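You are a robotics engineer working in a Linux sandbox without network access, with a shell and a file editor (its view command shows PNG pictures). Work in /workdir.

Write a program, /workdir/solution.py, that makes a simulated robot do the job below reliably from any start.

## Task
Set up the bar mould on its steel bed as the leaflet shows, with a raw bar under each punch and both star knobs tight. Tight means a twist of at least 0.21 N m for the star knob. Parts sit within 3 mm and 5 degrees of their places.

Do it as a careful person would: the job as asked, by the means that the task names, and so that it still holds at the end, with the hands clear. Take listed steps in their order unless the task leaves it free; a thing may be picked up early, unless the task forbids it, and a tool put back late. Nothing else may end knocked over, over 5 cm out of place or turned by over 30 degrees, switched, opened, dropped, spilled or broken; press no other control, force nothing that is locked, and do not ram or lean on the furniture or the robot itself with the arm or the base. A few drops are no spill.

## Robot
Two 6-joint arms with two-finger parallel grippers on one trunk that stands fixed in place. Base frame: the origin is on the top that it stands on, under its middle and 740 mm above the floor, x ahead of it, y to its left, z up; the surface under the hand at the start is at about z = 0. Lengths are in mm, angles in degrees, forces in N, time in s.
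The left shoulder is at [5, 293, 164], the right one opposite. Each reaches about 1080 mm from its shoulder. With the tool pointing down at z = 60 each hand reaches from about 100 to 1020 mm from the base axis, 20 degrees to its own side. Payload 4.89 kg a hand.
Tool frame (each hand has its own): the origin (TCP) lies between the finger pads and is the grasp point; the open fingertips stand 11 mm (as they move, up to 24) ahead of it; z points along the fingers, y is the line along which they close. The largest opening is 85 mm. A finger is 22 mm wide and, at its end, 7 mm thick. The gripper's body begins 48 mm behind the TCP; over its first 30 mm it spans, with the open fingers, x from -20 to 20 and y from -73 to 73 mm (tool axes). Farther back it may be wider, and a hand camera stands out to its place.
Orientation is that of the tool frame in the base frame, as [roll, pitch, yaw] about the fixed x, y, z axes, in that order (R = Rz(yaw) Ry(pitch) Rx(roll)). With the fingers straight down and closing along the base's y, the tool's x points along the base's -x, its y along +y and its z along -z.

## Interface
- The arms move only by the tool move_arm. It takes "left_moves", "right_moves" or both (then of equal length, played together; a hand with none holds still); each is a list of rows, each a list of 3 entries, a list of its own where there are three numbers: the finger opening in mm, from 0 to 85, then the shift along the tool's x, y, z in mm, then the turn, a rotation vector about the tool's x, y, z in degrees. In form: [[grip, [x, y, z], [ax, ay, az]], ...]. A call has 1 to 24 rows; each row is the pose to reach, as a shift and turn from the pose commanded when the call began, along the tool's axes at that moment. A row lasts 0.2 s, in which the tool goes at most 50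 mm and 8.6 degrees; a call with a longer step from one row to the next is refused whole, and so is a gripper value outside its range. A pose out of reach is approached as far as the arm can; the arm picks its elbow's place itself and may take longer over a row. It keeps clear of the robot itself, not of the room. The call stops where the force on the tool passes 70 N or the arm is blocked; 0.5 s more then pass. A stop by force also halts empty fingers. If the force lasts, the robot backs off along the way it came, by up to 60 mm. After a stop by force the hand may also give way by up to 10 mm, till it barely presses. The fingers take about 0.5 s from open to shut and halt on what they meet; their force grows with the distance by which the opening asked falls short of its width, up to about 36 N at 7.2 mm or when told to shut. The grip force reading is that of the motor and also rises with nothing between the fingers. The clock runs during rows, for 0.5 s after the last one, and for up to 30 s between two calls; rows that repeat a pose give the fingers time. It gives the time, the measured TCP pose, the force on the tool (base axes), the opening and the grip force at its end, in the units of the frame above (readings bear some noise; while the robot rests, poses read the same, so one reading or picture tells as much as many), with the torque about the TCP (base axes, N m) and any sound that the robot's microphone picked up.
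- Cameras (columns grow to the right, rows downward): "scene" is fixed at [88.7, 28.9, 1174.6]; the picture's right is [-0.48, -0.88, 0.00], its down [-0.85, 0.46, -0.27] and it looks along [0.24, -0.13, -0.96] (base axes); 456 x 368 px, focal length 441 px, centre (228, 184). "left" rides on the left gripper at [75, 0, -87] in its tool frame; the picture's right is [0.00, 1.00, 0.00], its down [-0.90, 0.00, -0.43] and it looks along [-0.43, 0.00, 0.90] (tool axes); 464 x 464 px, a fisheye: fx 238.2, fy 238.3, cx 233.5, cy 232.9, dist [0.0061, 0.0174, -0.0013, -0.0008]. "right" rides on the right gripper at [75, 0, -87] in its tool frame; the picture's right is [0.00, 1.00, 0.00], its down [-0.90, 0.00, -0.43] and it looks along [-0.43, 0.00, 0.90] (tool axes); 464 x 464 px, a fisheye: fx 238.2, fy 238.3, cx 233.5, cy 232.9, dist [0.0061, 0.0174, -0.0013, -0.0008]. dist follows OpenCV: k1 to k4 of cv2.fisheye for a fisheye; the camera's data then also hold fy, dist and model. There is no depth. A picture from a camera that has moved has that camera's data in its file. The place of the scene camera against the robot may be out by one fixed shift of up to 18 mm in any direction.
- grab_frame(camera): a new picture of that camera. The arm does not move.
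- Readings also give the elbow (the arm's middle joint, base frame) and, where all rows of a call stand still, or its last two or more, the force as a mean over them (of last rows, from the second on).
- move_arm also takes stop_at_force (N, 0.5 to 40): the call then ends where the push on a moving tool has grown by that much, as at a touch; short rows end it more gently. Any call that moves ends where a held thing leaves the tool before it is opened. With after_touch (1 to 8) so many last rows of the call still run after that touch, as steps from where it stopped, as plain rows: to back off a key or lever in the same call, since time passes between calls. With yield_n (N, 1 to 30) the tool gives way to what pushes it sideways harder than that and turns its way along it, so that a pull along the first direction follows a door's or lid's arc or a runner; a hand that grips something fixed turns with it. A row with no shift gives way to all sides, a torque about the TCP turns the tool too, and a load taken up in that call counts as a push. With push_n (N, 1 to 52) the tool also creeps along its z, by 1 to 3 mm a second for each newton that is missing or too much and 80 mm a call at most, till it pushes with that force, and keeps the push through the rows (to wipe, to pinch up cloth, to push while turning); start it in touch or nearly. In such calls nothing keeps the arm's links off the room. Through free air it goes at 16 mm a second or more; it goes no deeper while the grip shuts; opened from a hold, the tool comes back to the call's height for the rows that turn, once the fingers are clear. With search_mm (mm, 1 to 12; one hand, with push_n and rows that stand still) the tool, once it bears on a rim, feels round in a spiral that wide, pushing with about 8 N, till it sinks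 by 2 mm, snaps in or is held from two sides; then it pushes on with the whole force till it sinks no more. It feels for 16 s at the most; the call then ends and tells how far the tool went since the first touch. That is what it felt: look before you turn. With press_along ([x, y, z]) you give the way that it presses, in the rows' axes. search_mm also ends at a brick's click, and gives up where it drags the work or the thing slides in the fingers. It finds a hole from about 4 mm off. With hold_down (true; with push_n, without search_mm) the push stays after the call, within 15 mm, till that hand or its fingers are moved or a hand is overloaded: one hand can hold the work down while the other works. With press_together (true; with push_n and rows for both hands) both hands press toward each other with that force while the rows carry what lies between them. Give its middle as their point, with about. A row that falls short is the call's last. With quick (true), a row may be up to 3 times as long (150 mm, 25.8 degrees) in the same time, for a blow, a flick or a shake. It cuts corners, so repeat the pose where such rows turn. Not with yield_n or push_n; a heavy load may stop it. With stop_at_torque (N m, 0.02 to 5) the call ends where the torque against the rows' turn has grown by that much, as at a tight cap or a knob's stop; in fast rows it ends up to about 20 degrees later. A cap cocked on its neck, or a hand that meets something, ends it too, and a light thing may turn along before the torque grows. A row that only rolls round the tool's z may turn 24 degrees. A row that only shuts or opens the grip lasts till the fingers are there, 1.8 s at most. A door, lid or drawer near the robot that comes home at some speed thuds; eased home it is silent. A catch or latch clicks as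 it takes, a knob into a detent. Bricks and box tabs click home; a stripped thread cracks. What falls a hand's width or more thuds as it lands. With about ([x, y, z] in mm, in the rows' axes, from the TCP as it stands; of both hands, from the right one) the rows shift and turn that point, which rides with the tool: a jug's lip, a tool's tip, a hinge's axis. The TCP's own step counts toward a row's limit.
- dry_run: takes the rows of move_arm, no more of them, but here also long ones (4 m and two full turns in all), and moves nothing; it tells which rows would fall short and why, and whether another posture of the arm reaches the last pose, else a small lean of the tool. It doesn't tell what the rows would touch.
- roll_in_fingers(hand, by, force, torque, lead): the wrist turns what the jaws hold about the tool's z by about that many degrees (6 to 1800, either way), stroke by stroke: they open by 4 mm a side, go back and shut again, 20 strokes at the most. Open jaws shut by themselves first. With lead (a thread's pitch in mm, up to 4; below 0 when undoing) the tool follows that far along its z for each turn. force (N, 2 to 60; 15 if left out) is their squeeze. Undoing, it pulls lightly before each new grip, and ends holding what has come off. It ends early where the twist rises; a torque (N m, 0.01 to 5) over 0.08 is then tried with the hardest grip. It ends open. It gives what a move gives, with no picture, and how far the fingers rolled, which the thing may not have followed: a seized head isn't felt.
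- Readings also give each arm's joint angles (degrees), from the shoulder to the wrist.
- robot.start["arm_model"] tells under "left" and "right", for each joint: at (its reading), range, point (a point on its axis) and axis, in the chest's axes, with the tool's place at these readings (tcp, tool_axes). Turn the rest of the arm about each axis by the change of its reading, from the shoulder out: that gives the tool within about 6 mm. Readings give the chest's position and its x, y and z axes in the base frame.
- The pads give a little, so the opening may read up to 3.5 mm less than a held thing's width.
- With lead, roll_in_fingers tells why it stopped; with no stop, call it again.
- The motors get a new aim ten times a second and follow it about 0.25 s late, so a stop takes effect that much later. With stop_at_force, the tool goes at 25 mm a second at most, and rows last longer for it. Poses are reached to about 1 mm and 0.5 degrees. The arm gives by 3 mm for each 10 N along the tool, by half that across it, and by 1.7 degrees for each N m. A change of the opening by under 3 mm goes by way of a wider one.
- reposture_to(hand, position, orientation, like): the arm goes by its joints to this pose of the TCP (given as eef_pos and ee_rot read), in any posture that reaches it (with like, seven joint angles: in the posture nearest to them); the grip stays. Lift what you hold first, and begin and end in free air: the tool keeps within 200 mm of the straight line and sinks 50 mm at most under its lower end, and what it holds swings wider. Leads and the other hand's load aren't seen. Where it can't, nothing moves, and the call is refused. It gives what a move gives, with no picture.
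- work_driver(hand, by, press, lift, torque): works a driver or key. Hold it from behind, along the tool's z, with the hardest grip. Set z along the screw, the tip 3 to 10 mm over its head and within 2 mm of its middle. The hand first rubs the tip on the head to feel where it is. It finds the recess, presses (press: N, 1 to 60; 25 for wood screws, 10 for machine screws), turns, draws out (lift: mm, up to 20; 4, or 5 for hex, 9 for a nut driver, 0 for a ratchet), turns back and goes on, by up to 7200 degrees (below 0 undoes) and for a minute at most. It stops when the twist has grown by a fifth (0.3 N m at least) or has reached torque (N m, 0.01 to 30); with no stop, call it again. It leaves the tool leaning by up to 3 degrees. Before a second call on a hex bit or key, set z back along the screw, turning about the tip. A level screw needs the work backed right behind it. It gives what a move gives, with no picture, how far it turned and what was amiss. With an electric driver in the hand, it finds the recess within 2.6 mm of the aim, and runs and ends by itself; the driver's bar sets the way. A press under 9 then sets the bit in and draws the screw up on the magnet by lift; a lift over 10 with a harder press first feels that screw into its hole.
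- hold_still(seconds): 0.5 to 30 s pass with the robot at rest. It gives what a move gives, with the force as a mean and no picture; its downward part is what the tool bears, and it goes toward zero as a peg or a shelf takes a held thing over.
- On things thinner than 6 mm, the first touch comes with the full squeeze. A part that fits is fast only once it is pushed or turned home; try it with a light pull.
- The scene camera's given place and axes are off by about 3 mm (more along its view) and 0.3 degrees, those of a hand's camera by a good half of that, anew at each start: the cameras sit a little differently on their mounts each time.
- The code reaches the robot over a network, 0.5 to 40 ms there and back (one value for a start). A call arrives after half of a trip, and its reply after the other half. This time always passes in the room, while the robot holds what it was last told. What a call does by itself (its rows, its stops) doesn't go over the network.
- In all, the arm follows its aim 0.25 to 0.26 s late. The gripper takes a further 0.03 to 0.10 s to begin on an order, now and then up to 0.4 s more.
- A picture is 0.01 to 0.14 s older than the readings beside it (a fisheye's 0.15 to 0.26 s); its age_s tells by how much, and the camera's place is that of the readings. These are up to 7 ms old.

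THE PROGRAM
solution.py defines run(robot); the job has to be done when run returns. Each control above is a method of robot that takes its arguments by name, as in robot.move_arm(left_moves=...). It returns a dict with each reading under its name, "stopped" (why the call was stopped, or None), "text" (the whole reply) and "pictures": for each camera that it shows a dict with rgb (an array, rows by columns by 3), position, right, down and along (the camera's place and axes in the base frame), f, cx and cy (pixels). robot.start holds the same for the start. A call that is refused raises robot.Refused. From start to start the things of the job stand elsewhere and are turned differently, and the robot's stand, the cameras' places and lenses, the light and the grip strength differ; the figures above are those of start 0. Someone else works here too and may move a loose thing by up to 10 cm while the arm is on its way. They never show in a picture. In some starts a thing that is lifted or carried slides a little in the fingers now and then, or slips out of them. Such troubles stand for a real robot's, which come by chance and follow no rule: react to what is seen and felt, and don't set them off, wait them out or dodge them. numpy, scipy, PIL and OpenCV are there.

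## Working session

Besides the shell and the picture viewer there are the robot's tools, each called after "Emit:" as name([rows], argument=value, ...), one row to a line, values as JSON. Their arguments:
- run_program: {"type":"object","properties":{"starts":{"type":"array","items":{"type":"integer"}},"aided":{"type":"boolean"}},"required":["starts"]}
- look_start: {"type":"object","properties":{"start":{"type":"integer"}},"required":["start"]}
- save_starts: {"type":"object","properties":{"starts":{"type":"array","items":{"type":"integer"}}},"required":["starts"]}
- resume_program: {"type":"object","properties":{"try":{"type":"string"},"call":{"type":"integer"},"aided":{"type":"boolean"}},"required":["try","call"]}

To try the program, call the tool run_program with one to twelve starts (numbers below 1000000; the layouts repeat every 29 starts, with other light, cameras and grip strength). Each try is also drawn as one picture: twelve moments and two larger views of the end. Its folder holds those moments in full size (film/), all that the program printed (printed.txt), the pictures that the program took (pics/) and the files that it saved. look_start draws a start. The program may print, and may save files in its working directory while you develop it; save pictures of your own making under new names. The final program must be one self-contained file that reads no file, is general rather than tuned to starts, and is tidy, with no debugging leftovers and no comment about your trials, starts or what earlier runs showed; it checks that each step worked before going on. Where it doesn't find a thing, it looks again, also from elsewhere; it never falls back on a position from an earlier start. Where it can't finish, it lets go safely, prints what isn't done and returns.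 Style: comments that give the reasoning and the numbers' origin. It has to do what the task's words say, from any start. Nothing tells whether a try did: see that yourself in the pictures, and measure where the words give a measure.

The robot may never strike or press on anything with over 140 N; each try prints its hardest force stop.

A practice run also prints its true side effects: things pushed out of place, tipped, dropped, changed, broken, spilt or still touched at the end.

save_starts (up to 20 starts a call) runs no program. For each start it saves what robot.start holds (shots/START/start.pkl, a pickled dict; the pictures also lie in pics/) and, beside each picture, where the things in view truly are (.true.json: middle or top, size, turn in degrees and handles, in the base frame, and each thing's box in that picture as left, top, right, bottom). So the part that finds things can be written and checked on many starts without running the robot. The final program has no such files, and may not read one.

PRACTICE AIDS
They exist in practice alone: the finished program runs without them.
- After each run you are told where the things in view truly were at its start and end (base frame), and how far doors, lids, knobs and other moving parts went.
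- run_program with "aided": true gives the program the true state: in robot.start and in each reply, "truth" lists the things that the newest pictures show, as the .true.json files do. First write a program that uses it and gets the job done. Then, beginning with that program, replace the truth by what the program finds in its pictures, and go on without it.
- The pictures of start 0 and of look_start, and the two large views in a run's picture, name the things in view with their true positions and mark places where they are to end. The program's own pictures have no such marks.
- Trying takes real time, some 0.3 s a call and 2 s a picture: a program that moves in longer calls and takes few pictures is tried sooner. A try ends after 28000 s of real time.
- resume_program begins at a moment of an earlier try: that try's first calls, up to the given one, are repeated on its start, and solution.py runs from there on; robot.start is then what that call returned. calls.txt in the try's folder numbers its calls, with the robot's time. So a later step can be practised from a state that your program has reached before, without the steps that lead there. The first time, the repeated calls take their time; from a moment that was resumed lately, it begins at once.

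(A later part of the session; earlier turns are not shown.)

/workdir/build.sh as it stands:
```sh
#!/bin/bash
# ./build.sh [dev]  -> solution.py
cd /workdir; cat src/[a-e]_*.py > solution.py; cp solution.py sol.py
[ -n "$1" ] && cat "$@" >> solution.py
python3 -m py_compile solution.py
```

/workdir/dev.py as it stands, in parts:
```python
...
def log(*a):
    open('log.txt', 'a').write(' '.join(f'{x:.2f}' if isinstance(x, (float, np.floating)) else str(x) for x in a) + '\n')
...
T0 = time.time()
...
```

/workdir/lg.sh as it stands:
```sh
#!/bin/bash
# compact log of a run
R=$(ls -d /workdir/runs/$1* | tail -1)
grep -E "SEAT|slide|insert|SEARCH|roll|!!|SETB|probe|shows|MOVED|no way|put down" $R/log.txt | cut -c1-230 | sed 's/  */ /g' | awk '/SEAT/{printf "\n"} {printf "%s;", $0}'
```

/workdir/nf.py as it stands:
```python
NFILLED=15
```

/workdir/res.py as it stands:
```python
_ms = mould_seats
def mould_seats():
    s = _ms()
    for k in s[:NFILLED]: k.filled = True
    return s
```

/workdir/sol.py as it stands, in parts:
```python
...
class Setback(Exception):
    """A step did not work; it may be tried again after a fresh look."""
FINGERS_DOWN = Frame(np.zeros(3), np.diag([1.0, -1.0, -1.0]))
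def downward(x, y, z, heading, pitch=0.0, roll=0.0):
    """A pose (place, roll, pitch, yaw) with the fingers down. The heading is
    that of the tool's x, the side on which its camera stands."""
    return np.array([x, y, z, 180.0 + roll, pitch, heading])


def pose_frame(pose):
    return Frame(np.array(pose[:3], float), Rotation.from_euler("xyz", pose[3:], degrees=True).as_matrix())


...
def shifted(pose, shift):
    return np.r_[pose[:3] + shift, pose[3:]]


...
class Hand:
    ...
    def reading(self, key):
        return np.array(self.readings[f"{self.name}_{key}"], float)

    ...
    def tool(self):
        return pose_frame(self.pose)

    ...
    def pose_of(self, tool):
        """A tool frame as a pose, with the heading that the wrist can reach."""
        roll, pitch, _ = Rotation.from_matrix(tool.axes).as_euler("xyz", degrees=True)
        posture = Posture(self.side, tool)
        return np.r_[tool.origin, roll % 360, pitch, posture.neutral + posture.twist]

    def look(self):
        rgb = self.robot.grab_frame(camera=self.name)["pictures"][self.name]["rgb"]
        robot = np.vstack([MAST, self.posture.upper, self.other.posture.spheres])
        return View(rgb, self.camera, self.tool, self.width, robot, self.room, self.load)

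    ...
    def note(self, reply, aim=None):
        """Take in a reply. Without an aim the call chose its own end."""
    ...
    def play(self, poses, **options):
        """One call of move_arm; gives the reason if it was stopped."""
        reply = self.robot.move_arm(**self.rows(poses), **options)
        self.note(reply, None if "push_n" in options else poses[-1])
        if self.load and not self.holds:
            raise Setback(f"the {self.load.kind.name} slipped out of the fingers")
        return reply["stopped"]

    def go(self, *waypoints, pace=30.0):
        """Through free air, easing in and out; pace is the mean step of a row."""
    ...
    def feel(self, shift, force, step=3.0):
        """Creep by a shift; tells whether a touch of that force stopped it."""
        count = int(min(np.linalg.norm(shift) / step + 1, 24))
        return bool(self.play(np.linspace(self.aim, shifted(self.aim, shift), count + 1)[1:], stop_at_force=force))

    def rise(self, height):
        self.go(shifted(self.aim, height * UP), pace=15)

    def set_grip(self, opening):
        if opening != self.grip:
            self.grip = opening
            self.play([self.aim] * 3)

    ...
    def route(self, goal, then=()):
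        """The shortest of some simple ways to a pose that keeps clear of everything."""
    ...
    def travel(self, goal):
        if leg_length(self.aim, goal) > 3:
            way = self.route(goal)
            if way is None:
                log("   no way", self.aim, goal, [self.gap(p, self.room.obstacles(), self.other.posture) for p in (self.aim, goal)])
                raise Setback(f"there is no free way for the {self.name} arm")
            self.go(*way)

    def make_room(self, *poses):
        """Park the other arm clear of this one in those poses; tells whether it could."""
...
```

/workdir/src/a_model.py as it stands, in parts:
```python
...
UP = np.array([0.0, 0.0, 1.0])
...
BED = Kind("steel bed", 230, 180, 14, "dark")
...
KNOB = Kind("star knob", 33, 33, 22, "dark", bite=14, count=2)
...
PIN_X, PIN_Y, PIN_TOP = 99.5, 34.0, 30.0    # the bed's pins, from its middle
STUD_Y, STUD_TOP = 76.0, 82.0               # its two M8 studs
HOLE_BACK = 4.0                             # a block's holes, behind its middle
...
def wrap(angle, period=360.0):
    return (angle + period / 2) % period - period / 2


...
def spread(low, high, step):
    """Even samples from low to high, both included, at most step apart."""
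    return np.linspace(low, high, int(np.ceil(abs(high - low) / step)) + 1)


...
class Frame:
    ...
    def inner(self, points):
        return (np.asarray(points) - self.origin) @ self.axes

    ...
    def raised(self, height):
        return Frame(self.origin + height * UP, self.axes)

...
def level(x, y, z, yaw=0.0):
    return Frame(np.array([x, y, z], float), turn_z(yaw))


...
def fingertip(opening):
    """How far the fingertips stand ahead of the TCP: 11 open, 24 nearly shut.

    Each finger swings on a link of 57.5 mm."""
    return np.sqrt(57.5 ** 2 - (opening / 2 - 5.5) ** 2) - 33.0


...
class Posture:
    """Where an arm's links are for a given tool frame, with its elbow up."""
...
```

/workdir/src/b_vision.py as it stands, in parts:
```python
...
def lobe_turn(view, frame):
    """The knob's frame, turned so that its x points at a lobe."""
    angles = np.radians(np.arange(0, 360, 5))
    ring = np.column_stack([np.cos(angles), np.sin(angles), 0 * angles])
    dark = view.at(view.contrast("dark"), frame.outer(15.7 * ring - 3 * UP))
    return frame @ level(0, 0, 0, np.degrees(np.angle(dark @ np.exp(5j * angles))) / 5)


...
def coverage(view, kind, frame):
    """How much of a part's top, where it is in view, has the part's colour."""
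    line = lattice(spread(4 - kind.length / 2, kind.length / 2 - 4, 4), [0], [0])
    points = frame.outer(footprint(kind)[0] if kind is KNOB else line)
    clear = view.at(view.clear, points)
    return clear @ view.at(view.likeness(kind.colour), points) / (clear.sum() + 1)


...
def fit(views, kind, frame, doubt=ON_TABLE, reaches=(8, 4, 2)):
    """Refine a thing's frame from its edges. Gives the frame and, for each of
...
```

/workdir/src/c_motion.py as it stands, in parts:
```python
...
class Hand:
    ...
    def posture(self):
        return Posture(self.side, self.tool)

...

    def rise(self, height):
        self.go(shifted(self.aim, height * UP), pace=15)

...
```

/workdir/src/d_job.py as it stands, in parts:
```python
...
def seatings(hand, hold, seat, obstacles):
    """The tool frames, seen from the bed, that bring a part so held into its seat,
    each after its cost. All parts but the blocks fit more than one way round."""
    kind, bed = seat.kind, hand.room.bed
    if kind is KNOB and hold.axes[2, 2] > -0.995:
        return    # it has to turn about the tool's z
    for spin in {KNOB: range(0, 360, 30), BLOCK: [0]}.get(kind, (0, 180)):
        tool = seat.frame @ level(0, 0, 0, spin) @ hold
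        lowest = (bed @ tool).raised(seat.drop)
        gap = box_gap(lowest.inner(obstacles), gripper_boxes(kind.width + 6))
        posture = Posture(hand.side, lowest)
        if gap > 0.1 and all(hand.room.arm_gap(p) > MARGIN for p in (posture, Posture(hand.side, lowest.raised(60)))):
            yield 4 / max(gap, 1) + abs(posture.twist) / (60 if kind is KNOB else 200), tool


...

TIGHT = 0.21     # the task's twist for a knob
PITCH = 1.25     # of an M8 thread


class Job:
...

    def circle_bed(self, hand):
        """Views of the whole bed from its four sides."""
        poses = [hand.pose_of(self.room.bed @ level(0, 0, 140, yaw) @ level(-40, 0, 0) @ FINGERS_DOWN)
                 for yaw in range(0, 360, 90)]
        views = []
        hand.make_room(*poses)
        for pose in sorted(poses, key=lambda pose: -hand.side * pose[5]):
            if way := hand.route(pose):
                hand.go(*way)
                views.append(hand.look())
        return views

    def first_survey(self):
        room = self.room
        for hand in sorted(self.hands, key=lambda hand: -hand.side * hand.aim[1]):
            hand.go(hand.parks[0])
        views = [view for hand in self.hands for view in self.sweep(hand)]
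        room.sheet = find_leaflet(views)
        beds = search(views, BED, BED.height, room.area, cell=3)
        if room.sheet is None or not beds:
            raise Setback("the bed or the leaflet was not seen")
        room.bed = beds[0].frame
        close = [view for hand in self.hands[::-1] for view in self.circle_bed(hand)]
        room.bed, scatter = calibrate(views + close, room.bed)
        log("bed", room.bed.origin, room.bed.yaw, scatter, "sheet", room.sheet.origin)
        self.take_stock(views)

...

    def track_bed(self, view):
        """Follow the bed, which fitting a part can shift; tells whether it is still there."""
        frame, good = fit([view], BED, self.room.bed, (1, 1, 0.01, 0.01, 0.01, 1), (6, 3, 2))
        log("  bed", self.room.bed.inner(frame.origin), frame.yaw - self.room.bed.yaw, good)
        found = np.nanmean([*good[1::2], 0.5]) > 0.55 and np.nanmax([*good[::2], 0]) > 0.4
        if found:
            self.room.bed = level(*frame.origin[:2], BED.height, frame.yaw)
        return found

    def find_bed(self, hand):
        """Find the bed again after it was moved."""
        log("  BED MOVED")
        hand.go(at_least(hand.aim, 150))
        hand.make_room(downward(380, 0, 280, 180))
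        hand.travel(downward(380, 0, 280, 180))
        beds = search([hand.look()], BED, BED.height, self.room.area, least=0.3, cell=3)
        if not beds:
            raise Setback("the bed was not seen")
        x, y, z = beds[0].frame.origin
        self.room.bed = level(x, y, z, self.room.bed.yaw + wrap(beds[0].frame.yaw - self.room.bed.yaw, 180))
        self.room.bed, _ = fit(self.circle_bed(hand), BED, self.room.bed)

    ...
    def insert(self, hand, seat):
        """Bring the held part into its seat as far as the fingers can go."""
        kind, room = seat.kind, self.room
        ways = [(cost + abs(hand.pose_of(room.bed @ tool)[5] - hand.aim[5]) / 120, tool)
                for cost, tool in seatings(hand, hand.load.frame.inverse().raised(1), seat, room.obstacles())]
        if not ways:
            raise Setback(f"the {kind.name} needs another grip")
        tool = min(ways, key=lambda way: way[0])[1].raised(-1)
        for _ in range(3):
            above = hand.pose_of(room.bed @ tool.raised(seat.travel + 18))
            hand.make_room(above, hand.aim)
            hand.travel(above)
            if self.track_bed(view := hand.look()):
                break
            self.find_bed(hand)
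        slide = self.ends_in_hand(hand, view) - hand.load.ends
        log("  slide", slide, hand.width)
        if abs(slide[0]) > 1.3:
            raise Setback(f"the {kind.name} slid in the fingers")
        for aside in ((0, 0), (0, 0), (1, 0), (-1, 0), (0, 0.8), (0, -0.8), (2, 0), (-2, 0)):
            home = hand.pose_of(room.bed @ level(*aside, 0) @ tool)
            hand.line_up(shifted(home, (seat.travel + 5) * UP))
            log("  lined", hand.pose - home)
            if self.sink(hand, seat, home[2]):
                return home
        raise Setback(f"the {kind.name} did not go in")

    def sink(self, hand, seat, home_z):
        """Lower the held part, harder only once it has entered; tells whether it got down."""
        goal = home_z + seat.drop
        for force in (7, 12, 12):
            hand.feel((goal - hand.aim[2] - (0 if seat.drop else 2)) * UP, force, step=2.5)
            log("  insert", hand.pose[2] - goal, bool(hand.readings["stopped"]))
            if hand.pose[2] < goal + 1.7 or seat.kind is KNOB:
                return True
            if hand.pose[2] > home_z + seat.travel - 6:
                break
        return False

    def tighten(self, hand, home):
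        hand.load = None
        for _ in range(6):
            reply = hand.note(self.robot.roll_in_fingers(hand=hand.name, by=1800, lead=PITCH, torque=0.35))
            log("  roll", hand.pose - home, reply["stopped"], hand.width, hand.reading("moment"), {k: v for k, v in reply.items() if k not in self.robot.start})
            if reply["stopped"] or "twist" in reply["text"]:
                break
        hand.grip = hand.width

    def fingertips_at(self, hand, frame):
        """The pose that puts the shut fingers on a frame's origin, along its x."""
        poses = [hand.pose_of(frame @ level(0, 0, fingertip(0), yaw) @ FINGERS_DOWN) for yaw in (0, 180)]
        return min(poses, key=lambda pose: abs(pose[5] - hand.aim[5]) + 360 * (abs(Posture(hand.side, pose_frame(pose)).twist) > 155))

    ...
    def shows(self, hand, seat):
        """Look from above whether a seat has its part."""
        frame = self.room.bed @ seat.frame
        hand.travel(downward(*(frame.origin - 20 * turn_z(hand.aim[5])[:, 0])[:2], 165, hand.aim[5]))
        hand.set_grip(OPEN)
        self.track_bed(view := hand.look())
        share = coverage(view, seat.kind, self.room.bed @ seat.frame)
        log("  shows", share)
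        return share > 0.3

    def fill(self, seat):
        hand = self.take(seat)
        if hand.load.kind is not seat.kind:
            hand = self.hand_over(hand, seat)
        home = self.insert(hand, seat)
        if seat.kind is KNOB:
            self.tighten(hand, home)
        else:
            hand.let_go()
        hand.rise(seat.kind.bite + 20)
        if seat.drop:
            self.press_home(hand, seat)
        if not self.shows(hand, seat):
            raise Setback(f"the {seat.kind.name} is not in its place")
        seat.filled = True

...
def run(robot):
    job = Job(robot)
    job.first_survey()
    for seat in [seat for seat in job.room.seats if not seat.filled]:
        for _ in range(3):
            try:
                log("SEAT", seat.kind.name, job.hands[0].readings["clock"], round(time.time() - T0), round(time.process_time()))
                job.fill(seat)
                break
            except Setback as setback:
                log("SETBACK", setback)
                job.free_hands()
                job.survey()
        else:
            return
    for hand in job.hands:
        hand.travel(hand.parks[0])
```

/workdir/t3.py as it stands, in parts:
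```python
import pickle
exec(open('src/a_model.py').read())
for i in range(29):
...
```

View /workdir/v/m.png

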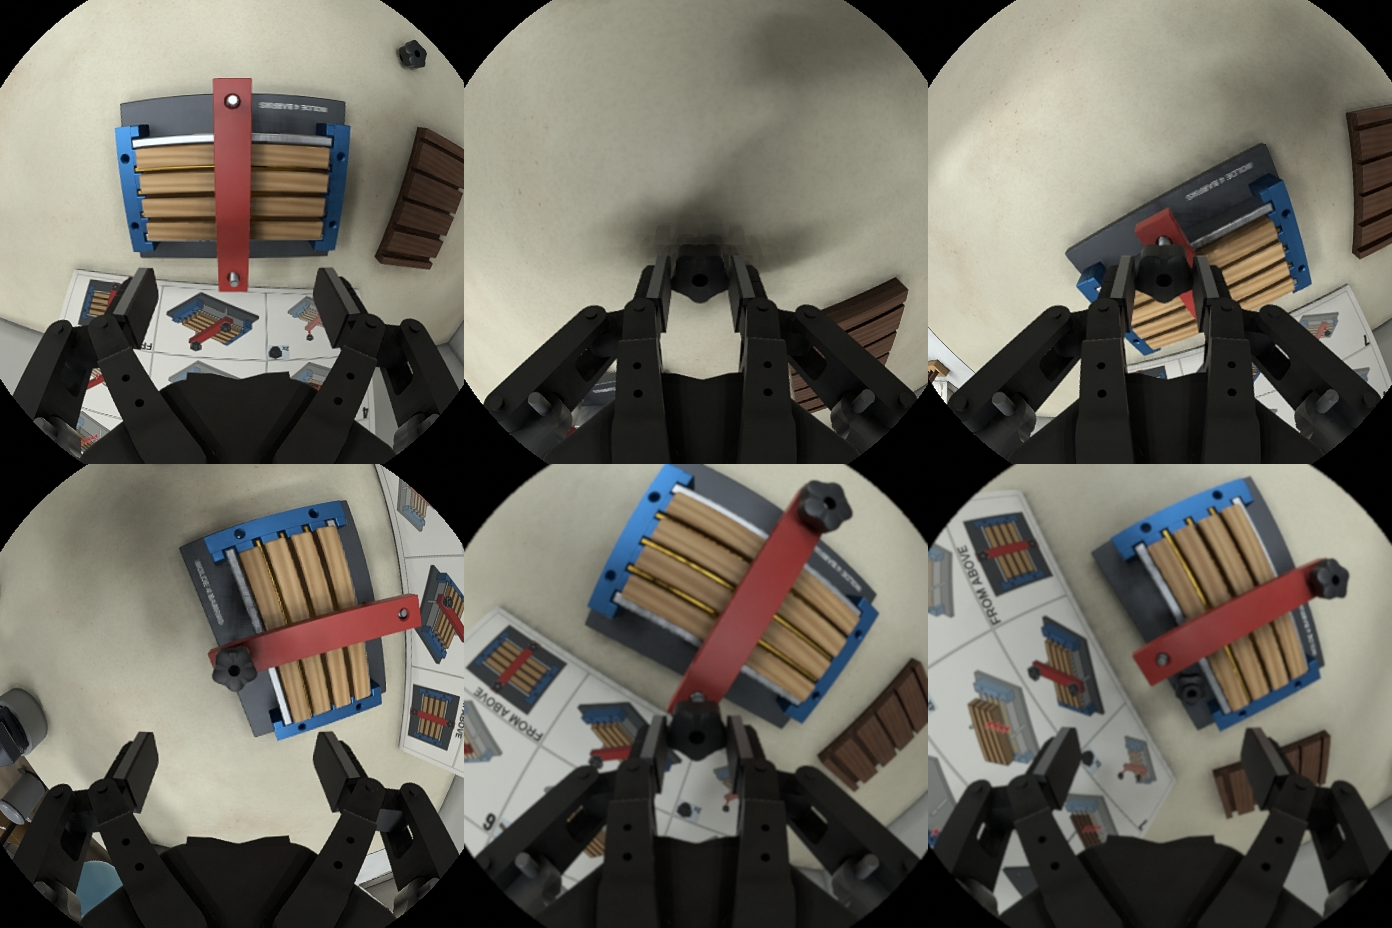

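```bash
cd /workdir && python3 - <<'E'
s=open('src/d_job.py').read()
old=s[s.index("    def circle_bed"):s.index("    def first_survey")]
new='''    def over_bed(self, hand, heading):
        """The pose from which a hand has the whole bed in view."""
        return hand.pose_of(level(*self.room.bed.origin, heading) @ level(-40, 0, 145) @ FINGERS_DOWN)

    def circle_bed(self, hand):
        """Views of the bed from its four sides."""
        views, poses = [], [self.over_bed(hand, self.room.bed.yaw + yaw) for yaw in range(0, 360, 90)]
        hand.make_room(*poses)
        for pose in sorted(poses, key=lambda pose: -hand.side * pose[5]):
            if way := hand.route(pose):
                hand.go(*way)
                views.append(hand.look())
        return views

'''
s=s.replace(old,new)
old=s[s.index("    def track_bed"):s.index("    def find_bed")]
new='''    def watch_bed(self, hand, heading):
        """Look down on the bed, which is loose and may have moved; gives the view."""
        room = self.room
        for _ in range(3):
            pose = self.over_bed(hand, heading)
            pose = self.over_bed(hand, heading - 25 * np.fix(Posture(hand.side, pose_frame(pose)).twist / 160))
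            hand.make_room(pose, hand.aim)
            hand.travel(pose)
            view = hand.look()
            frame, good = fit([view], BED, room.bed, (2, 2, 0.01, 0.01, 0.01, 2), (6, 3, 2))
            log("  bed", room.bed.inner(frame.origin), frame.yaw - room.bed.yaw, good)
            if np.nanmean([*good[1::2], 0.5]) > 0.55 and np.nanmax([*good[::2], 0]) > 0.4:
                x, y, _ = room.bed.inner(frame.origin)
                change = np.array([x, y, 0, wrap(frame.yaw - room.bed.yaw)])
                slight = (abs(change) < (1, 1, 1, 0.5)).all()    # as likely to be noise as to be real
                room.bed = room.bed @ level(*change * (0.5 if slight else 1))
                return view
            self.find_bed(hand)
        raise Setback("the bed was not seen")

'''
s=s.replace(old,new)
old=s[s.index("        for _ in range(3):\n            above = hand.pose_of"):s.index("        slide = self.ends_in_hand")]
new='''        view = self.watch_bed(hand, (room.bed @ tool).yaw)
'''
s=s.replace(old,new)
s=s.replace('''        if abs(slide[0]) > 1.3:
            raise Setback(f"the {kind.name} slid in the fingers")
''','''        if abs(slide[0]) > 1.9:
            raise Setback(f"the {kind.name} slid in the fingers")
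        above = hand.pose_of(room.bed @ tool.raised(seat.travel + 18))
        hand.make_room(above, hand.aim)
        hand.travel(above)
''')
old=s[s.index("        frame = self.room.bed @ seat.frame\n        hand.travel(downward("):s.index("        log(\"  shows\"")]
new='''        share = coverage(self.watch_bed(hand, hand.aim[5]), seat.kind, self.room.bed @ seat.frame)
'''
s=s.replace(old,new)
open('src/d_job.py','w').write(s)
E
cat > exp.py <<'E'
def _tighten(self, hand, home):
    hand.load = None
    by = (hand.pose[2] - home[2] - 0.8) / PITCH * 360
    while by > 6:
        reply = hand.note(self.robot.roll_in_fingers(hand=hand.name, by=min(by, 1800), lead=PITCH))
        log("  roll", by, hand.pose - home, reply["stopped"], hand.width)
        by -= reply["fingers rolled"]
        if reply["stopped"]: break
    hand.grip = hand.width
Job.tighten = _tighten
def measure(job, hand, seat, limit):
    view = job.watch_bed(hand, 180)
    knob = lobe_turn(view, job.room.bed @ seat.frame)
    p = job.fingertips_at(hand, knob)
    hand.set_grip(12.0); hand.travel(shifted(p, 20*UP)); hand.feel(-24*UP, 5, step=2); log("top", hand.pose[2]-p[2]); hand.rise(20)
    poses = [hand.pose_of(knob @ level(0, 0, fingertip(33) - 14, yaw) @ FINGERS_DOWN) for yaw in range(0, 360, 36)]
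    pose = min(poses, key=lambda p: abs(Posture(hand.side, pose_frame(p)).twist - 120))
    hand.set_grip(46.0); hand.travel(shifted(pose, 30*UP)); hand.go(pose, pace=8); hand.set_grip(0.0)
    log("gripped", hand.width, hand.reading("force"), hand.reading("moment"))
    out=[]
    step=10
    while hand.aim[5] > pose[5]-250:
        g = hand.aim - [0,0,0,0,0,step]
        hand.play([(hand.aim+g)/2, g, g])
        m = hand.reading("moment")[2]
        out.append((round(pose[5]-hand.pose[5],1), float(m)))
        if abs(m) > 0.06: step=4
        if abs(m) > limit: break
    log("curve", [(float(a),b) for a,b in out], hand.reading("force"))
    hand.set_grip(46.0); hand.rise(35)
_run = run
def run(robot):
    job = Job(robot)
    job.first_survey()
    ks = job.room.seats[-2:]
    for seat in ks:
        job.fill(seat)
    hand = job.hands[0]
    for k, lim in ((1,0.12),(0,0.12),(1,0.33),(0,0.33),(1,0.33),(0,0.33)):
        log("KNOB", k, hand.readings["clock"])
        measure(job, hand, ks[k], lim)
E
echo "NFILLED=16" > nf.py; ./build.sh dev.py res.py nf.py exp.py; grep " 965.8 s" runs/025_start5/calls.txt
```

```text
709 965.8 s move_arm
710 965.8 s grab_frame
```

Emit:
resume_program(try="025_start5", call=710)

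```text
start 5: the program ran to its end; ended at 1660 s after 327 calls; force stops 0; side effects: none; picture: runs/026_start5/film.png
truly, at the start (base frame, mm): steel mould bed middle [431.0, 9.0, 41.0], turned -85.0 degrees; slotted end block middle [178.0, 254.0, 15.0], turned 165.0 degrees; slotted end block middle [266.0, 366.0, 15.0], turned 172.0 degrees; brass divider middle [353.0, 281.0, 23.0], turned -95.0 degrees; brass divider middle [391.0, 278.0, 23.0], turned -95.0 degrees; brass divider middle [429.0, 275.0, 23.0], turned -95.0 degrees; thick side wall middle [606.0, 333.0, 15.0], turned -83.0 degrees; thick side wall middle [504.0, 269.0, 23.0], turned -95.0 degrees; raw paste bar middle [205.0, -276.0, 6.0], turned -97.0 degrees; wooden punch middle [347.0, -220.0, 16.0], turned 86.0 degrees; raw paste bar middle [259.0, -262.0, 6.0], turned -93.0 degrees; wooden punch middle [416.0, -271.0, 16.0], turned -107.0 degrees; raw paste bar middle [299.0, -255.0, 6.0], turned -90.0 degrees; wooden punch middle [477.0, -251.0, 16.0], turned -91.0 degrees; raw paste bar middle [91.0, -92.0, 6.0], turned 100.0 degrees; wooden punch middle [627.0, -328.0, 16.0], turned 161.0 degrees
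truly, at the end (base frame, mm): steel mould bed middle [430.0, 9.0, 41.0], turned -85.0 degrees; slotted end block middle [423.0, 103.0, 29.0], turned 95.0 degrees; slotted end block middle [438.0, -86.0, 29.0], turned -85.0 degrees; brass divider middle [453.0, 11.0, 29.0], turned -85.0 degrees; brass divider middle [430.0, 8.0, 29.0], turned -85.0 degrees; brass divider middle [408.0, 6.0, 29.0], turned -85.0 degrees; thick side wall middle [477.0, 13.0, 29.0], turned -85.0 degrees; thick side wall middle [384.0, 4.0, 29.0], turned -85.0 degrees; wooden punch middle [419.0, 8.0, 42.0], turned 95.0 degrees; wooden punch middle [464.0, 13.0, 42.0], turned -85.0 degrees; wooden punch middle [442.0, 10.0, 42.0], turned -85.0 degrees; wooden punch middle [397.0, 5.0, 42.0], turned 95.0 degrees; red clamp bar middle [430.0, 8.0, 64.0], turned -86.0 degrees; star knob middle [355.0, 2.0, 82.0], turned 50.0 degrees; star knob middle [505.0, 15.0, 82.0], turned 56.0 degrees; leaflet middle [664.0, -5.0, 133.0], turned -90.0 degrees
```

```bash
cd /workdir; grep -v "^stock" runs/026_start5/log.txt | cut -c1-500
```

```text
<0><1><2><3><4><5><6><7><8><9><10><11><12><13><14><15>bed [430.46   8.55  14.  ] 94.83 0.17 sheet [564.  -0.   0.]
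<16>  sight star knob [251.19 196.82  22.  ] -24.53 [ 1. nan nan nan] moved [-0.26 -0.13  0.  ] 0.95
  grip left [ 0.    0.   13.64] [251.19 196.82  35.64 180.    -0.   155.47] 45 1058.70
  closed 33.00 41.0 [ 0.01  0.88  0.26  0.1   0.   -0.07]
<17>  held [0. 0.]
<18>  bed [ 0.09 -0.37 -0.  ] -0.00 [1.   0.88 1.   0.69]
  slide [0. 0.] 33.00
  lined [-0.39  0.27 13.29 -0.13  0.09  0.18]
  insert 7.59 True
   !! 1136.90 ['fingers rolled: 1070.0', 'strokes: 7']
  roll 1956.95 [   0.21    0.07    4.39   -0.63    0.29 -170.12] None 48.90
   !! 1198.10 ['fingers rolled: 887.0', 'strokes: 6']
  roll 886.95 [   0.71   -0.43    1.99    0.27    0.49 -157.42] None 48.90
<19>  bed [-0.22  0.03  0.  ] -0.02 [1.   0.83 1.   0.87]
  shows 0.96
<20>  sight star knob [ 51.32 195.44  22.  ] 22.04 [ 1. nan nan nan] moved [ 0.38 -0.43 -0.  ] 0.94
  grip right [ 0.    0.   13.64] [ 51.32 195.44  35.64 180.    -0.   202.04] 45 1218.30
  closed 32.80 42.0 [-0.32  0.06 -0.64  0.2   0.3  -0.34]
<21>  held [0. 0.]
<22>  bed [-0.3   0.23 -0.  ] 0.02 [1.   0.84 1.   0.69]
  slide [0. 0.] 32.80
  lined [-0.54  0.17 13.91  0.17 -0.18 -0.12]
  insert 7.01 True
   !! 1302.50 ['fingers rolled: 1050.0', 'strokes: 7']
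  roll 1787.75 [  -1.34    0.27    4.71   -0.93   -0.58 -149.82] None 48.90
   !! 1362.00 ['fingers rolled: 738.0', 'strokes: 6']
  roll 737.75 [-1.44  0.37  2.21  1.07  0.72 11.88] None 48.90
<23>  bed [ 0.04  0.2  -0.  ] -0.04 [1.   0.84 1.   0.84]
  shows 0.94
KNOB 1 1364.40
<24>  bed [ 0.68 -0.15 -0.  ] -0.13 [1.   0.88 1.   0.83]
top 0.97
gripped 32.70 [-6.3  0.   0.3] [-0.03 -0.02  0.  ]
curve [(10.1, 0.03), (20.1, -0.01), (29.8, -0.02), (39.8, 0.01), (50.0, 0.03), (59.9, 0.01), (70.0, 0.02), (79.8, 0.02), (89.8, 0.03), (99.9, 0.02), (110.0, 0.0), (120.1, 0.05), (129.8, 0.0), (140.0, 0.04), (150.0, -0.01), (159.9, 0.03), (169.9, 0.05), (180.0, 0.03), (190.0, -0.01), (200.0, 0.05), (209.9, -0.02), (220.0, 0.04), (230.1, 0.02), (240.2, 0.01), (250.0, 0.02)] [-6.1 -0.7  0.4]
KNOB 0 1423.50
<25>  bed [-0.09  0.21 -0.  ] -0.06 [1.   0.89 1.   0.85]
top 0.56
gripped 32.80 [5.7 0.4 1.9] [ 0.06 -0.22 -0.04]
curve [(10.1, 0.03), (20.1, 0.0), (29.9, 0.0), (40.0, 0.04), (50.0, 0.03), (59.9, -0.01), (69.8, -0.01), (79.9, 0.0), (90.0, 0.0), (100.0, 0.01), (109.7, 0.02), (120.0, 0.03), (130.0, 0.01), (139.9, 0.01), (150.1, 0.05), (159.9, 0.01), (169.8, 0.08), (173.9, 0.01), (177.8, 0.02), (182.2, 0.04), (186.1, 0.07), (190.0, 0.01), (194.0, 0.06), (198.1, 0.04), (201.9, 0.01), (206.0, 0.02), (210.0, 0.04), (214.0, 0.04), (218.0, 0.07), (222.1, 0.07), (226.0, 0.07), (229.7, 0.02), (233.9, 0.06), (238.0, 0
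KNOB 1 1496.00
<26>  bed [ 0.42  0.47 -0.  ] -0.07 [1.   0.86 1.   0.84]
top 0.17
gripped 32.90 [-5.4 -0.1  0.6] [ 0.    0.11 -0.04]
curve [(9.8, 0.09), (13.9, 0.02), (18.0, 0.06), (22.1, 0.08), (26.0, 0.03), (30.1, -0.02), (34.1, 0.07), (38.0, 0.09), (42.0, 0.09), (46.0, 0.04), (50.0, 0.04), (54.1, 0.04), (58.0, 0.07), (61.8, 0.06), (65.8, 0.1), (69.8, 0.04), (74.1, 0.07), (77.7, 0.06), (81.9, 0.08), (85.9, 0.09), (89.8, 0.07), (94.0, 0.09), (97.9, 0.09), (101.8, 0.09), (105.8, 0.11), (109.8, 0.08), (113.8, 0.1), (117.9, 0.16), (121.7, 0.12), (125.9, 0.12), (129.6, 0.16), (133.8, 0.18), (137.7, 0.16), (141.8, 0.09), (145.8, 
KNOB 0 1572.10
<27>  bed [ 0.06  0.06 -0.  ] -0.04 [1.   0.86 1.   0.85]
top -0.34
gripped 33.20 [ 0.1 -3.3  1.1] [ 0.02  0.   -0.03]
curve [(9.4, 0.26), (13.3, 0.32), (17.4, 0.2), (21.2, 0.3), (25.1, 0.3), (29.2, 0.29), (33.1, 0.38)] [ 3.5 -4.   0.9]
KNOB 1 1601.90
<28>  bed [-0.04 -0.57 -0.  ] 0.03 [1.   0.88 1.   0.82]
top -0.43
gripped 32.90 [-3.4  0.2  0.3] [-0.08 -0.2   0.07]
curve [(9.2, 0.31), (13.5, 0.31), (17.7, 0.17), (22.1, 0.06), (25.3, 0.37)] [-4.3 -0.4  1.6]
KNOB 0 1633.10
<29>  bed [-0.07  0.26 -0.  ] -0.03 [1.   0.89 1.   0.86]
top -0.34
gripped 32.80 [-0.5  1.2  4.3] [-0.01 -0.25 -0.15]
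curve [(9.2, 0.44)] [3.  0.5 2.6]
```

```bash
cd /workdir && grep "^curve" runs/026_start5/log.txt | sed -n 2,3p | rev | cut -c1-330 | rev; tail -22 runs/026_start5/calls.txt | head -8
```

```text
1016 1627.8 s move_arm
1017 1628.9 s move_arm
1018 1630.0 s move_arm
1019 1631.8 s move_arm
1020 1633.1 s move_arm
1021 1633.1 s dry_run
1022 1636.1 s move_arm
1023 1636.1 s grab_framebash: rev: command not found
bash: rev: command not found
```

```bash
cd /workdir && cat > exp.py <<'E'
def measure(job, hand, seat, limit, step):
    view = job.watch_bed(hand, 180)
    knob = lobe_turn(view, job.room.bed @ seat.frame)
    poses = [hand.pose_of(knob @ level(0, 0, fingertip(33) - 14, yaw) @ FINGERS_DOWN) for yaw in range(0, 360, 36)]
    pose = min(poses, key=lambda p: abs(Posture(hand.side, pose_frame(p)).twist - 120))
    hand.set_grip(46.0); hand.travel(shifted(pose, 30*UP)); hand.go(pose, pace=8); hand.set_grip(0.0)
    log("gripped", hand.width, hand.reading("force"), hand.reading("moment"))
    n=min(24,int(240/abs(step)))
    try:
        r=job.robot.move_arm(**{hand.name+"_moves":[[0.0,[0,0,k*step*PITCH/360],[0,0,k*step]] for k in range(1,n+1)]}, stop_at_torque=limit)
    except job.robot.Refused as e:
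        log("refused", e)
        r=job.robot.move_arm(**{hand.name+"_moves":[[0.0,[0,0,0],[0,0,k*step]] for k in range(1,n+1)]}, stop_at_torque=limit)
    hand.readings.update(r); hand.aim=hand.pose_of(hand.tool)
    log("turned", hand.pose-pose, r["stopped"], r["clock"], hand.reading("moment"), [l for l in r['text'].split('\n') if not l.startswith(_std)])
    for _ in range(3):
        hand.note(job.robot.hold_still(seconds=0.5), hand.aim); log("   ", hand.reading("moment"), hand.reading("force"))
    hand.set_grip(46.0); hand.rise(35)
def run(robot):
    job = Job(robot)
    job.first_survey()
    ks = job.room.seats[-2:]
    hand = job.hands[0]
    for k, lim, step in ((1,0.3,1),(0,0.3,1),(1,0.5,3),(0,0.5,3),(1,0.7,3),(0,0.7,3),(1,1.0,3),(0,1.0,3),(1,1.0,20)):
        log("KNOB", k, lim, hand.readings["clock"])
        measure(job, hand, ks[k], lim, step)
E
echo "NFILLED=18" > nf.py; ./build.sh dev.py res.py nf.py exp.py; tail -1 runs/026_start5/calls.txt
```

```text
1037 1660.3 s move_arm
```

Emit:
resume_program(try="026_start5", call=1037)

```text
start 5: the program ran to its end; ended at 1914 s after 169 calls; force stops 0; side effects: none; picture: runs/027_start5/film.png
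truly, at the start (base frame, mm): steel mould bed middle [431.0, 9.0, 41.0], turned -85.0 degrees; slotted end block middle [178.0, 254.0, 15.0], turned 165.0 degrees; slotted end block middle [266.0, 366.0, 15.0], turned 172.0 degrees; brass divider middle [353.0, 281.0, 23.0], turned -95.0 degrees; brass divider middle [391.0, 278.0, 23.0], turned -95.0 degrees; brass divider middle [429.0, 275.0, 23.0], turned -95.0 degrees; thick side wall middle [606.0, 333.0, 15.0], turned -83.0 degrees; thick side wall middle [504.0, 269.0, 23.0], turned -95.0 degrees; raw paste bar middle [205.0, -276.0, 6.0], turned -97.0 degrees; wooden punch middle [347.0, -220.0, 16.0], turned 86.0 degrees; raw paste bar middle [259.0, -262.0, 6.0], turned -93.0 degrees; wooden punch middle [416.0, -271.0, 16.0], turned -107.0 degrees; raw paste bar middle [299.0, -255.0, 6.0], turned -90.0 degrees; wooden punch middle [477.0, -251.0, 16.0], turned -91.0 degrees; raw paste bar middle [91.0, -92.0, 6.0], turned 100.0 degrees; wooden punch middle [627.0, -328.0, 16.0], turned 161.0 degrees
truly, at the end (base frame, mm): steel mould bed middle [430.0, 9.0, 41.0], turned -85.0 degrees; slotted end block middle [422.0, 104.0, 29.0], turned 95.0 degrees; slotted end block middle [438.0, -86.0, 29.0], turned -85.0 degrees; brass divider middle [453.0, 11.0, 29.0], turned -85.0 degrees; brass divider middle [430.0, 8.0, 29.0], turned -85.0 degrees; brass divider middle [408.0, 6.0, 29.0], turned -85.0 degrees; thick side wall middle [477.0, 14.0, 29.0], turned -85.0 degrees; thick side wall middle [384.0, 4.0, 29.0], turned -85.0 degrees; wooden punch middle [419.0, 9.0, 42.0], turned 95.0 degrees; wooden punch middle [464.0, 13.0, 42.0], turned -85.0 degrees; wooden punch middle [442.0, 10.0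, 42.0], turned -85.0 degrees; wooden punch middle [397.0, 6.0, 42.0], turned 95.0 degrees; red clamp bar middle [430.0, 8.0, 64.0], turned -86.0 degrees; star knob middle [355.0, 2.0, 82.0], turned 17.0 degrees; star knob middle [505.0, 15.0, 82.0], turned 20.0 degrees; leaflet middle [664.0, -5.0, 133.0], turned -90.0 degrees
```

```bash
cd /workdir; grep -v "^stock\|bed \[" runs/027_start5/log.txt | cut -c1-300
```

```text
KNOB 1 0.30 1731.70
gripped 32.60 [-3.4  2.4  0.7] [ 0.21  0.58 -0.04]
turned [-0.51  1.15  0.66 -0.31  0.12 -0.67] stopped in row 3 (left hand): the torque grew by the amount asked; the commanded pose is now the measured one 1753.40 [ 0.12  0.16 -0.14] ['stopped in row 3 (left hand): the torque grew by the amount asked; the commanded pose is now the measured one']
    [-0.21 -0.42 -0.02] [ 1.9 -0.5  0.1]
    [0.   0.12 0.  ] [ 3.3 -0.6  0.2]
    [ 0.19  0.3  -0.02] [-2.   0.7  2. ]
KNOB 0 0.30 1759.00
gripped 32.60 [0.5 2.8 4.4] [-0.13 -0.35  0.03]
turned [ 0.37 -1.83  0.26  0.09 -0.18 -0.12] stopped in row 3 (left hand): the torque grew by the amount asked; the commanded pose is now the measured one 1769.60 [-0.22 -0.38 -0.08] ['stopped in row 3 (left hand): the torque grew by the amount asked; the commanded pose is now the measured one']
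    [-0.1  -0.28 -0.11] [-1.5  1.4  3.8]
    [-0.16 -0.36 -0.07] [-1.5  1.6  3.2]
    [-0.21 -0.39  0.  ] [-0.1  0.2  0.2]
KNOB 1 0.50 1775.60
gripped 32.90 [-0.7 -1.3 -0.7] [-0.14 -0.33  0.02]
turned [-0.82  0.96  0.26 -0.21 -0.08 -1.77] stopped in row 3 (left hand): the torque grew by the amount asked; the commanded pose is now the measured one 1786.20 [-0.14 -0.4  -0.21] ['stopped in row 3 (left hand): the torque grew by the amount asked; the commanded pose is now the measured one']
    [-0.13 -0.24 -0.13] [1.7 0.2 0.3]
    [ 0.18  0.48 -0.08] [ 0.9 -0.6  0.9]
    [ 0.07 -0.06 -0.03] [-3.3  1.   2.7]
KNOB 0 0.50 1792.50
gripped 32.80 [ 0.8 -0.3 -0.7] [-0.27 -0.31  0.08]
turned [ -0.13  -1.04   0.56  -0.01   0.12 -19.85] stopped in row 8 (left hand): the torque grew by the amount asked; the commanded pose is now the measured one 1804.60 [-0.33 -0.42 -0.22] ['stopped in row 8 (left hand): the torque grew by the amount asked; the commanded pose is now the measured one
    [ 0.16  0.28 -0.14] [ 3.1 -1.7 -1. ]
    [-0.3  -0.46 -0.09] [-0.2  1.  -0.4]
    [ 0.31  0.35 -0.11] [-0.3  0.6  1.1]
KNOB 1 0.70 1810.70
gripped 32.50 [-0.7 -1.3  0.2] [-0.01  0.18 -0.03]
turned [  0.27   0.93   0.96   0.09  -0.08 -35.34] stopped in row 14 (left hand): the torque grew by the amount asked; the commanded pose is now the measured one 1824.10 [-0.05 -0.22 -0.38] ['stopped in row 14 (left hand): the torque grew by the amount asked; the commanded pose is now the measured o
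    [-0.31 -0.27 -0.2 ] [-3.   1.4  2.4]
    [-0.32 -0.34 -0.06] [ 0.1  1.4 -0.5]
    [-0.33 -0.27 -0.05] [-2.9  2.3  1.6]
KNOB 0 0.70 1830.20
gripped 32.90 [ 4.6 -0.6  0.5] [-0.04  0.45 -0.01]
turned [  0.11  -1.6    0.36   0.1   -0.08 -31.67] stopped in row 13 (left hand): the torque grew by the amount asked; the commanded pose is now the measured one 1843.80 [ 0.09  0.   -0.51] ['stopped in row 13 (left hand): the torque grew by the amount asked; the commanded pose is now the measured o
    [ 0.1  -0.02 -0.4 ] [-2.7  1.4  3.8]
    [ 0.17 -0.15 -0.19] [-3.2  1.4  4.1]
    [-0.22 -0.39  0.02] [-0.1 -1.  -0.1]
KNOB 1 1.00 1850.20
gripped 32.90 [-3.  -0.9  1. ] [0.01 0.53 0.04]
turned [  1.14   0.77  -0.14   0.1    0.22 -70.57] None 1867.60 [-0.2  -0.08  0.49] []
    [0.09 0.25 0.31] [ 2.2 -3.6  1. ]
    [-0.24 -0.34  0.04] [ 1.9 -6.  -0.5]
    [-0.34  0.15  0.19] [-0.6 -1.3  2.7]
KNOB 0 1.00 1873.30
gripped 32.80 [5.6 0.6 2.3] [ 0.01  0.37 -0.05]
turned [  1.05   0.52   0.76   0.4    0.32 -71.07] None 1888.80 [-0.11 -0.05  0.84] []
    [ 0.3  -0.18  0.38] [  6.2 -10.5   0.3]
    [-0.31 -0.19  0.56] [ 6.6 -7.1  1.2]
    [-0.31  0.    0.27] [  8.9 -11.1   0.3]
KNOB 1 1.00 1895.20
gripped 32.80 [ 2.5 -1.3  0.2] [0.09 0.37 0.07]
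turned [  -0.85   -0.12   -2.64    0.39    0.12 -239.63] None 1908.20 [-0.42 -0.05  0.92] []
    [ 0.39 -0.07  0.49] [-0.7  2.4  0.8]
    [-0.53  0.1   0.53] [-1.5  5.2 -0.2]
    [-0.45 -0.04  0.4 ] [-0.9  4.2  0.3]
```

```bash
cd /workdir && python3 - <<'E'
s=open('src/c_motion.py').read()
s=s.replace('''    def rise(self, height):''','''    def screw(self, angle, torque, step, press=0.0):
        """One stroke clockwise about the tool's z, following the thread, at step
        degrees a row; gives how far it got before the twist rose to that torque."""
        start = self.aim
        rows = [[self.grip, [0, 0, press + PITCH * turn / 360], [0, 0, turn]] for turn in spread(0, angle, step)[1:].tolist()]
        self.aim = start - [0, 0, 0, 0, 0, angle / 2]    # the reading's heading is taken within half a turn of this
        self.note(self.robot.move_arm(**{self.name + "_moves": rows}, stop_at_torque=torque))
        if not self.readings["stopped"]:
            self.aim = start - [0, 0, rows[-1][1][2], 0, 0, angle]
        log("  screw", angle, start[5] - self.aim[5], self.pose - start, self.reading("force"), self.reading("moment"), self.width)
        return start[5] - self.aim[5]

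    def rise(self, height):''')
open('src/c_motion.py','w').write(s)
s=open('src/a_model.py').read()
s=s.replace('''STUD_Y, STUD_TOP = 76.0, 82.0               # its two M8 studs''','''STUD_Y, STUD_TOP, PITCH = 76.0, 82.0, 1.25  # its two M8 studs''')
open('src/a_model.py','w').write(s)
s=open('src/d_job.py').read()
s=s.replace('''TIGHT = 0.21     # the task's twist for a knob
PITCH = 1.25     # of an M8 thread
''','''TIGHT = 0.45      # twice the task's 0.21 N m, as the wrist stops on a peak of the twist
STROKE = 288.0    # four lobes of a knob, so that each new grip sits like the last
''')
s=s.replace('''            yield 4 / max(gap, 1) + abs(posture.twist) / (60 if kind is KNOB else 200), tool
''','''            if kind is not KNOB or 125 < posture.twist < 163:    # a whole stroke must fit in the wrist's range
                yield 4 / max(gap, 1) + abs(posture.twist) / 200, tool
''')
s=s.replace('''            if hand.pose[2] < goal + 1.7 or seat.kind is KNOB:
                return True
''','''            if seat.kind is KNOB:    # its bore is plain for the first 2.7 mm
                return hand.pose[2] < goal + seat.travel - 1 and self.catch_thread(hand)
            if hand.pose[2] < goal + 1.7:
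                return True
''')
old=s[s.index("    def tighten"):s.index("    def fingertips_at")]
new='''    def catch_thread(self, hand):
        """Give the held knob its first stroke; a light pull tells whether it has caught."""
        start = hand.aim
        if hand.screw(STROKE, 0.25, 13, press=1) > STROKE - 1:
            hand.play([shifted(hand.aim, 3.5 * UP)] * 4)
            log("  pull", hand.reading("force"))
            if hand.reading("force")[2] < -3:
                hand.play([shifted(hand.aim, -2.5 * UP)])
                return True
        hand.go(shifted(start, UP))
        return False

    def run_down(self, hand, home):
        """Screw the knob down till just over the clamp: tightened alone, it would tip the clamp."""
        hand.load = None
        while (angle := min((hand.aim[2] - home[2] - 0.4) * 360 / PITCH, STROKE)) > 30:
            hand.set_grip(KNOB.width + 12)
            hand.screw(-STROKE, 1.0, 23)
            hand.set_grip(0.0)
            if hand.screw(angle, TIGHT, 20) < STROKE - 1:
                break
        hand.set_grip(KNOB.width + 12)

    def take_up(self, hand, seat):
        """Turn a knob on by half a millimetre at most; tells whether it was tight already."""
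        knob = lobe_turn(self.watch_bed(hand, hand.aim[5]), self.room.bed @ seat.frame)
        poses = [hand.pose_of(knob @ level(0, 0, fingertip(KNOB.width) - KNOB.bite, yaw) @ FINGERS_DOWN)
                 for yaw in range(0, 360, 36)]
        pose = min(poses, key=lambda pose: abs(Posture(hand.side, pose_frame(pose)).twist - STROKE / 4))
        hand.set_grip(KNOB.width + 12)
        hand.travel(shifted(pose, 30 * UP))
        if hand.feel(-30 * UP, 7, step=5):
            raise Setback("the fingers met something beside the star knob")
        hand.set_grip(0.0)
        if abs(hand.width - KNOB.width) > 4:
            seat.filled = False
            raise Setback("a star knob is not on its stud")
        turned = hand.screw(STROKE / 2, TIGHT, 6)
        hand.set_grip(KNOB.width + 12)
        hand.rise(30)
        return turned < 15

    def tighten(self):
        """Tighten the knobs by turns, so that the clamp stays level."""
        hand = min(self.hands, key=lambda hand: hand.aim[2])
        for _ in range(10):
            if all([self.take_up(hand, seat) for seat in self.room.seats if seat.kind is KNOB]):
                return
        raise Setback("the star knobs did not get tight")

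'''
s=s.replace(old,new)
s=s.replace("            self.tighten(hand, home)","            self.run_down(hand, home)")
s=s.replace('''            return
    for hand in job.hands:
        hand.travel(hand.parks[0])''','''            return
    log("SEAT tighten", job.hands[0].readings["clock"])
    job.tighten()
    for hand in sorted(job.hands, key=lambda hand: hand.aim[2]):
        hand.travel(hand.parks[0])
    log("SEAT DONE", job.hands[0].readings["clock"], round(time.time() - T0))''')
open('src/d_job.py','w').write(s)
s=open('src/c_motion.py').read()
s=s.replace("[0, 0, press + PITCH * turn / 360]","[0, 0, press + PITCH * max(turn, 0) / 360]")
open('src/c_motion.py','w').write(s)
E
sed -i 's/|roll|/|pull|/' lg.sh; ./build.sh dev.py
```

```text
(no output)
```

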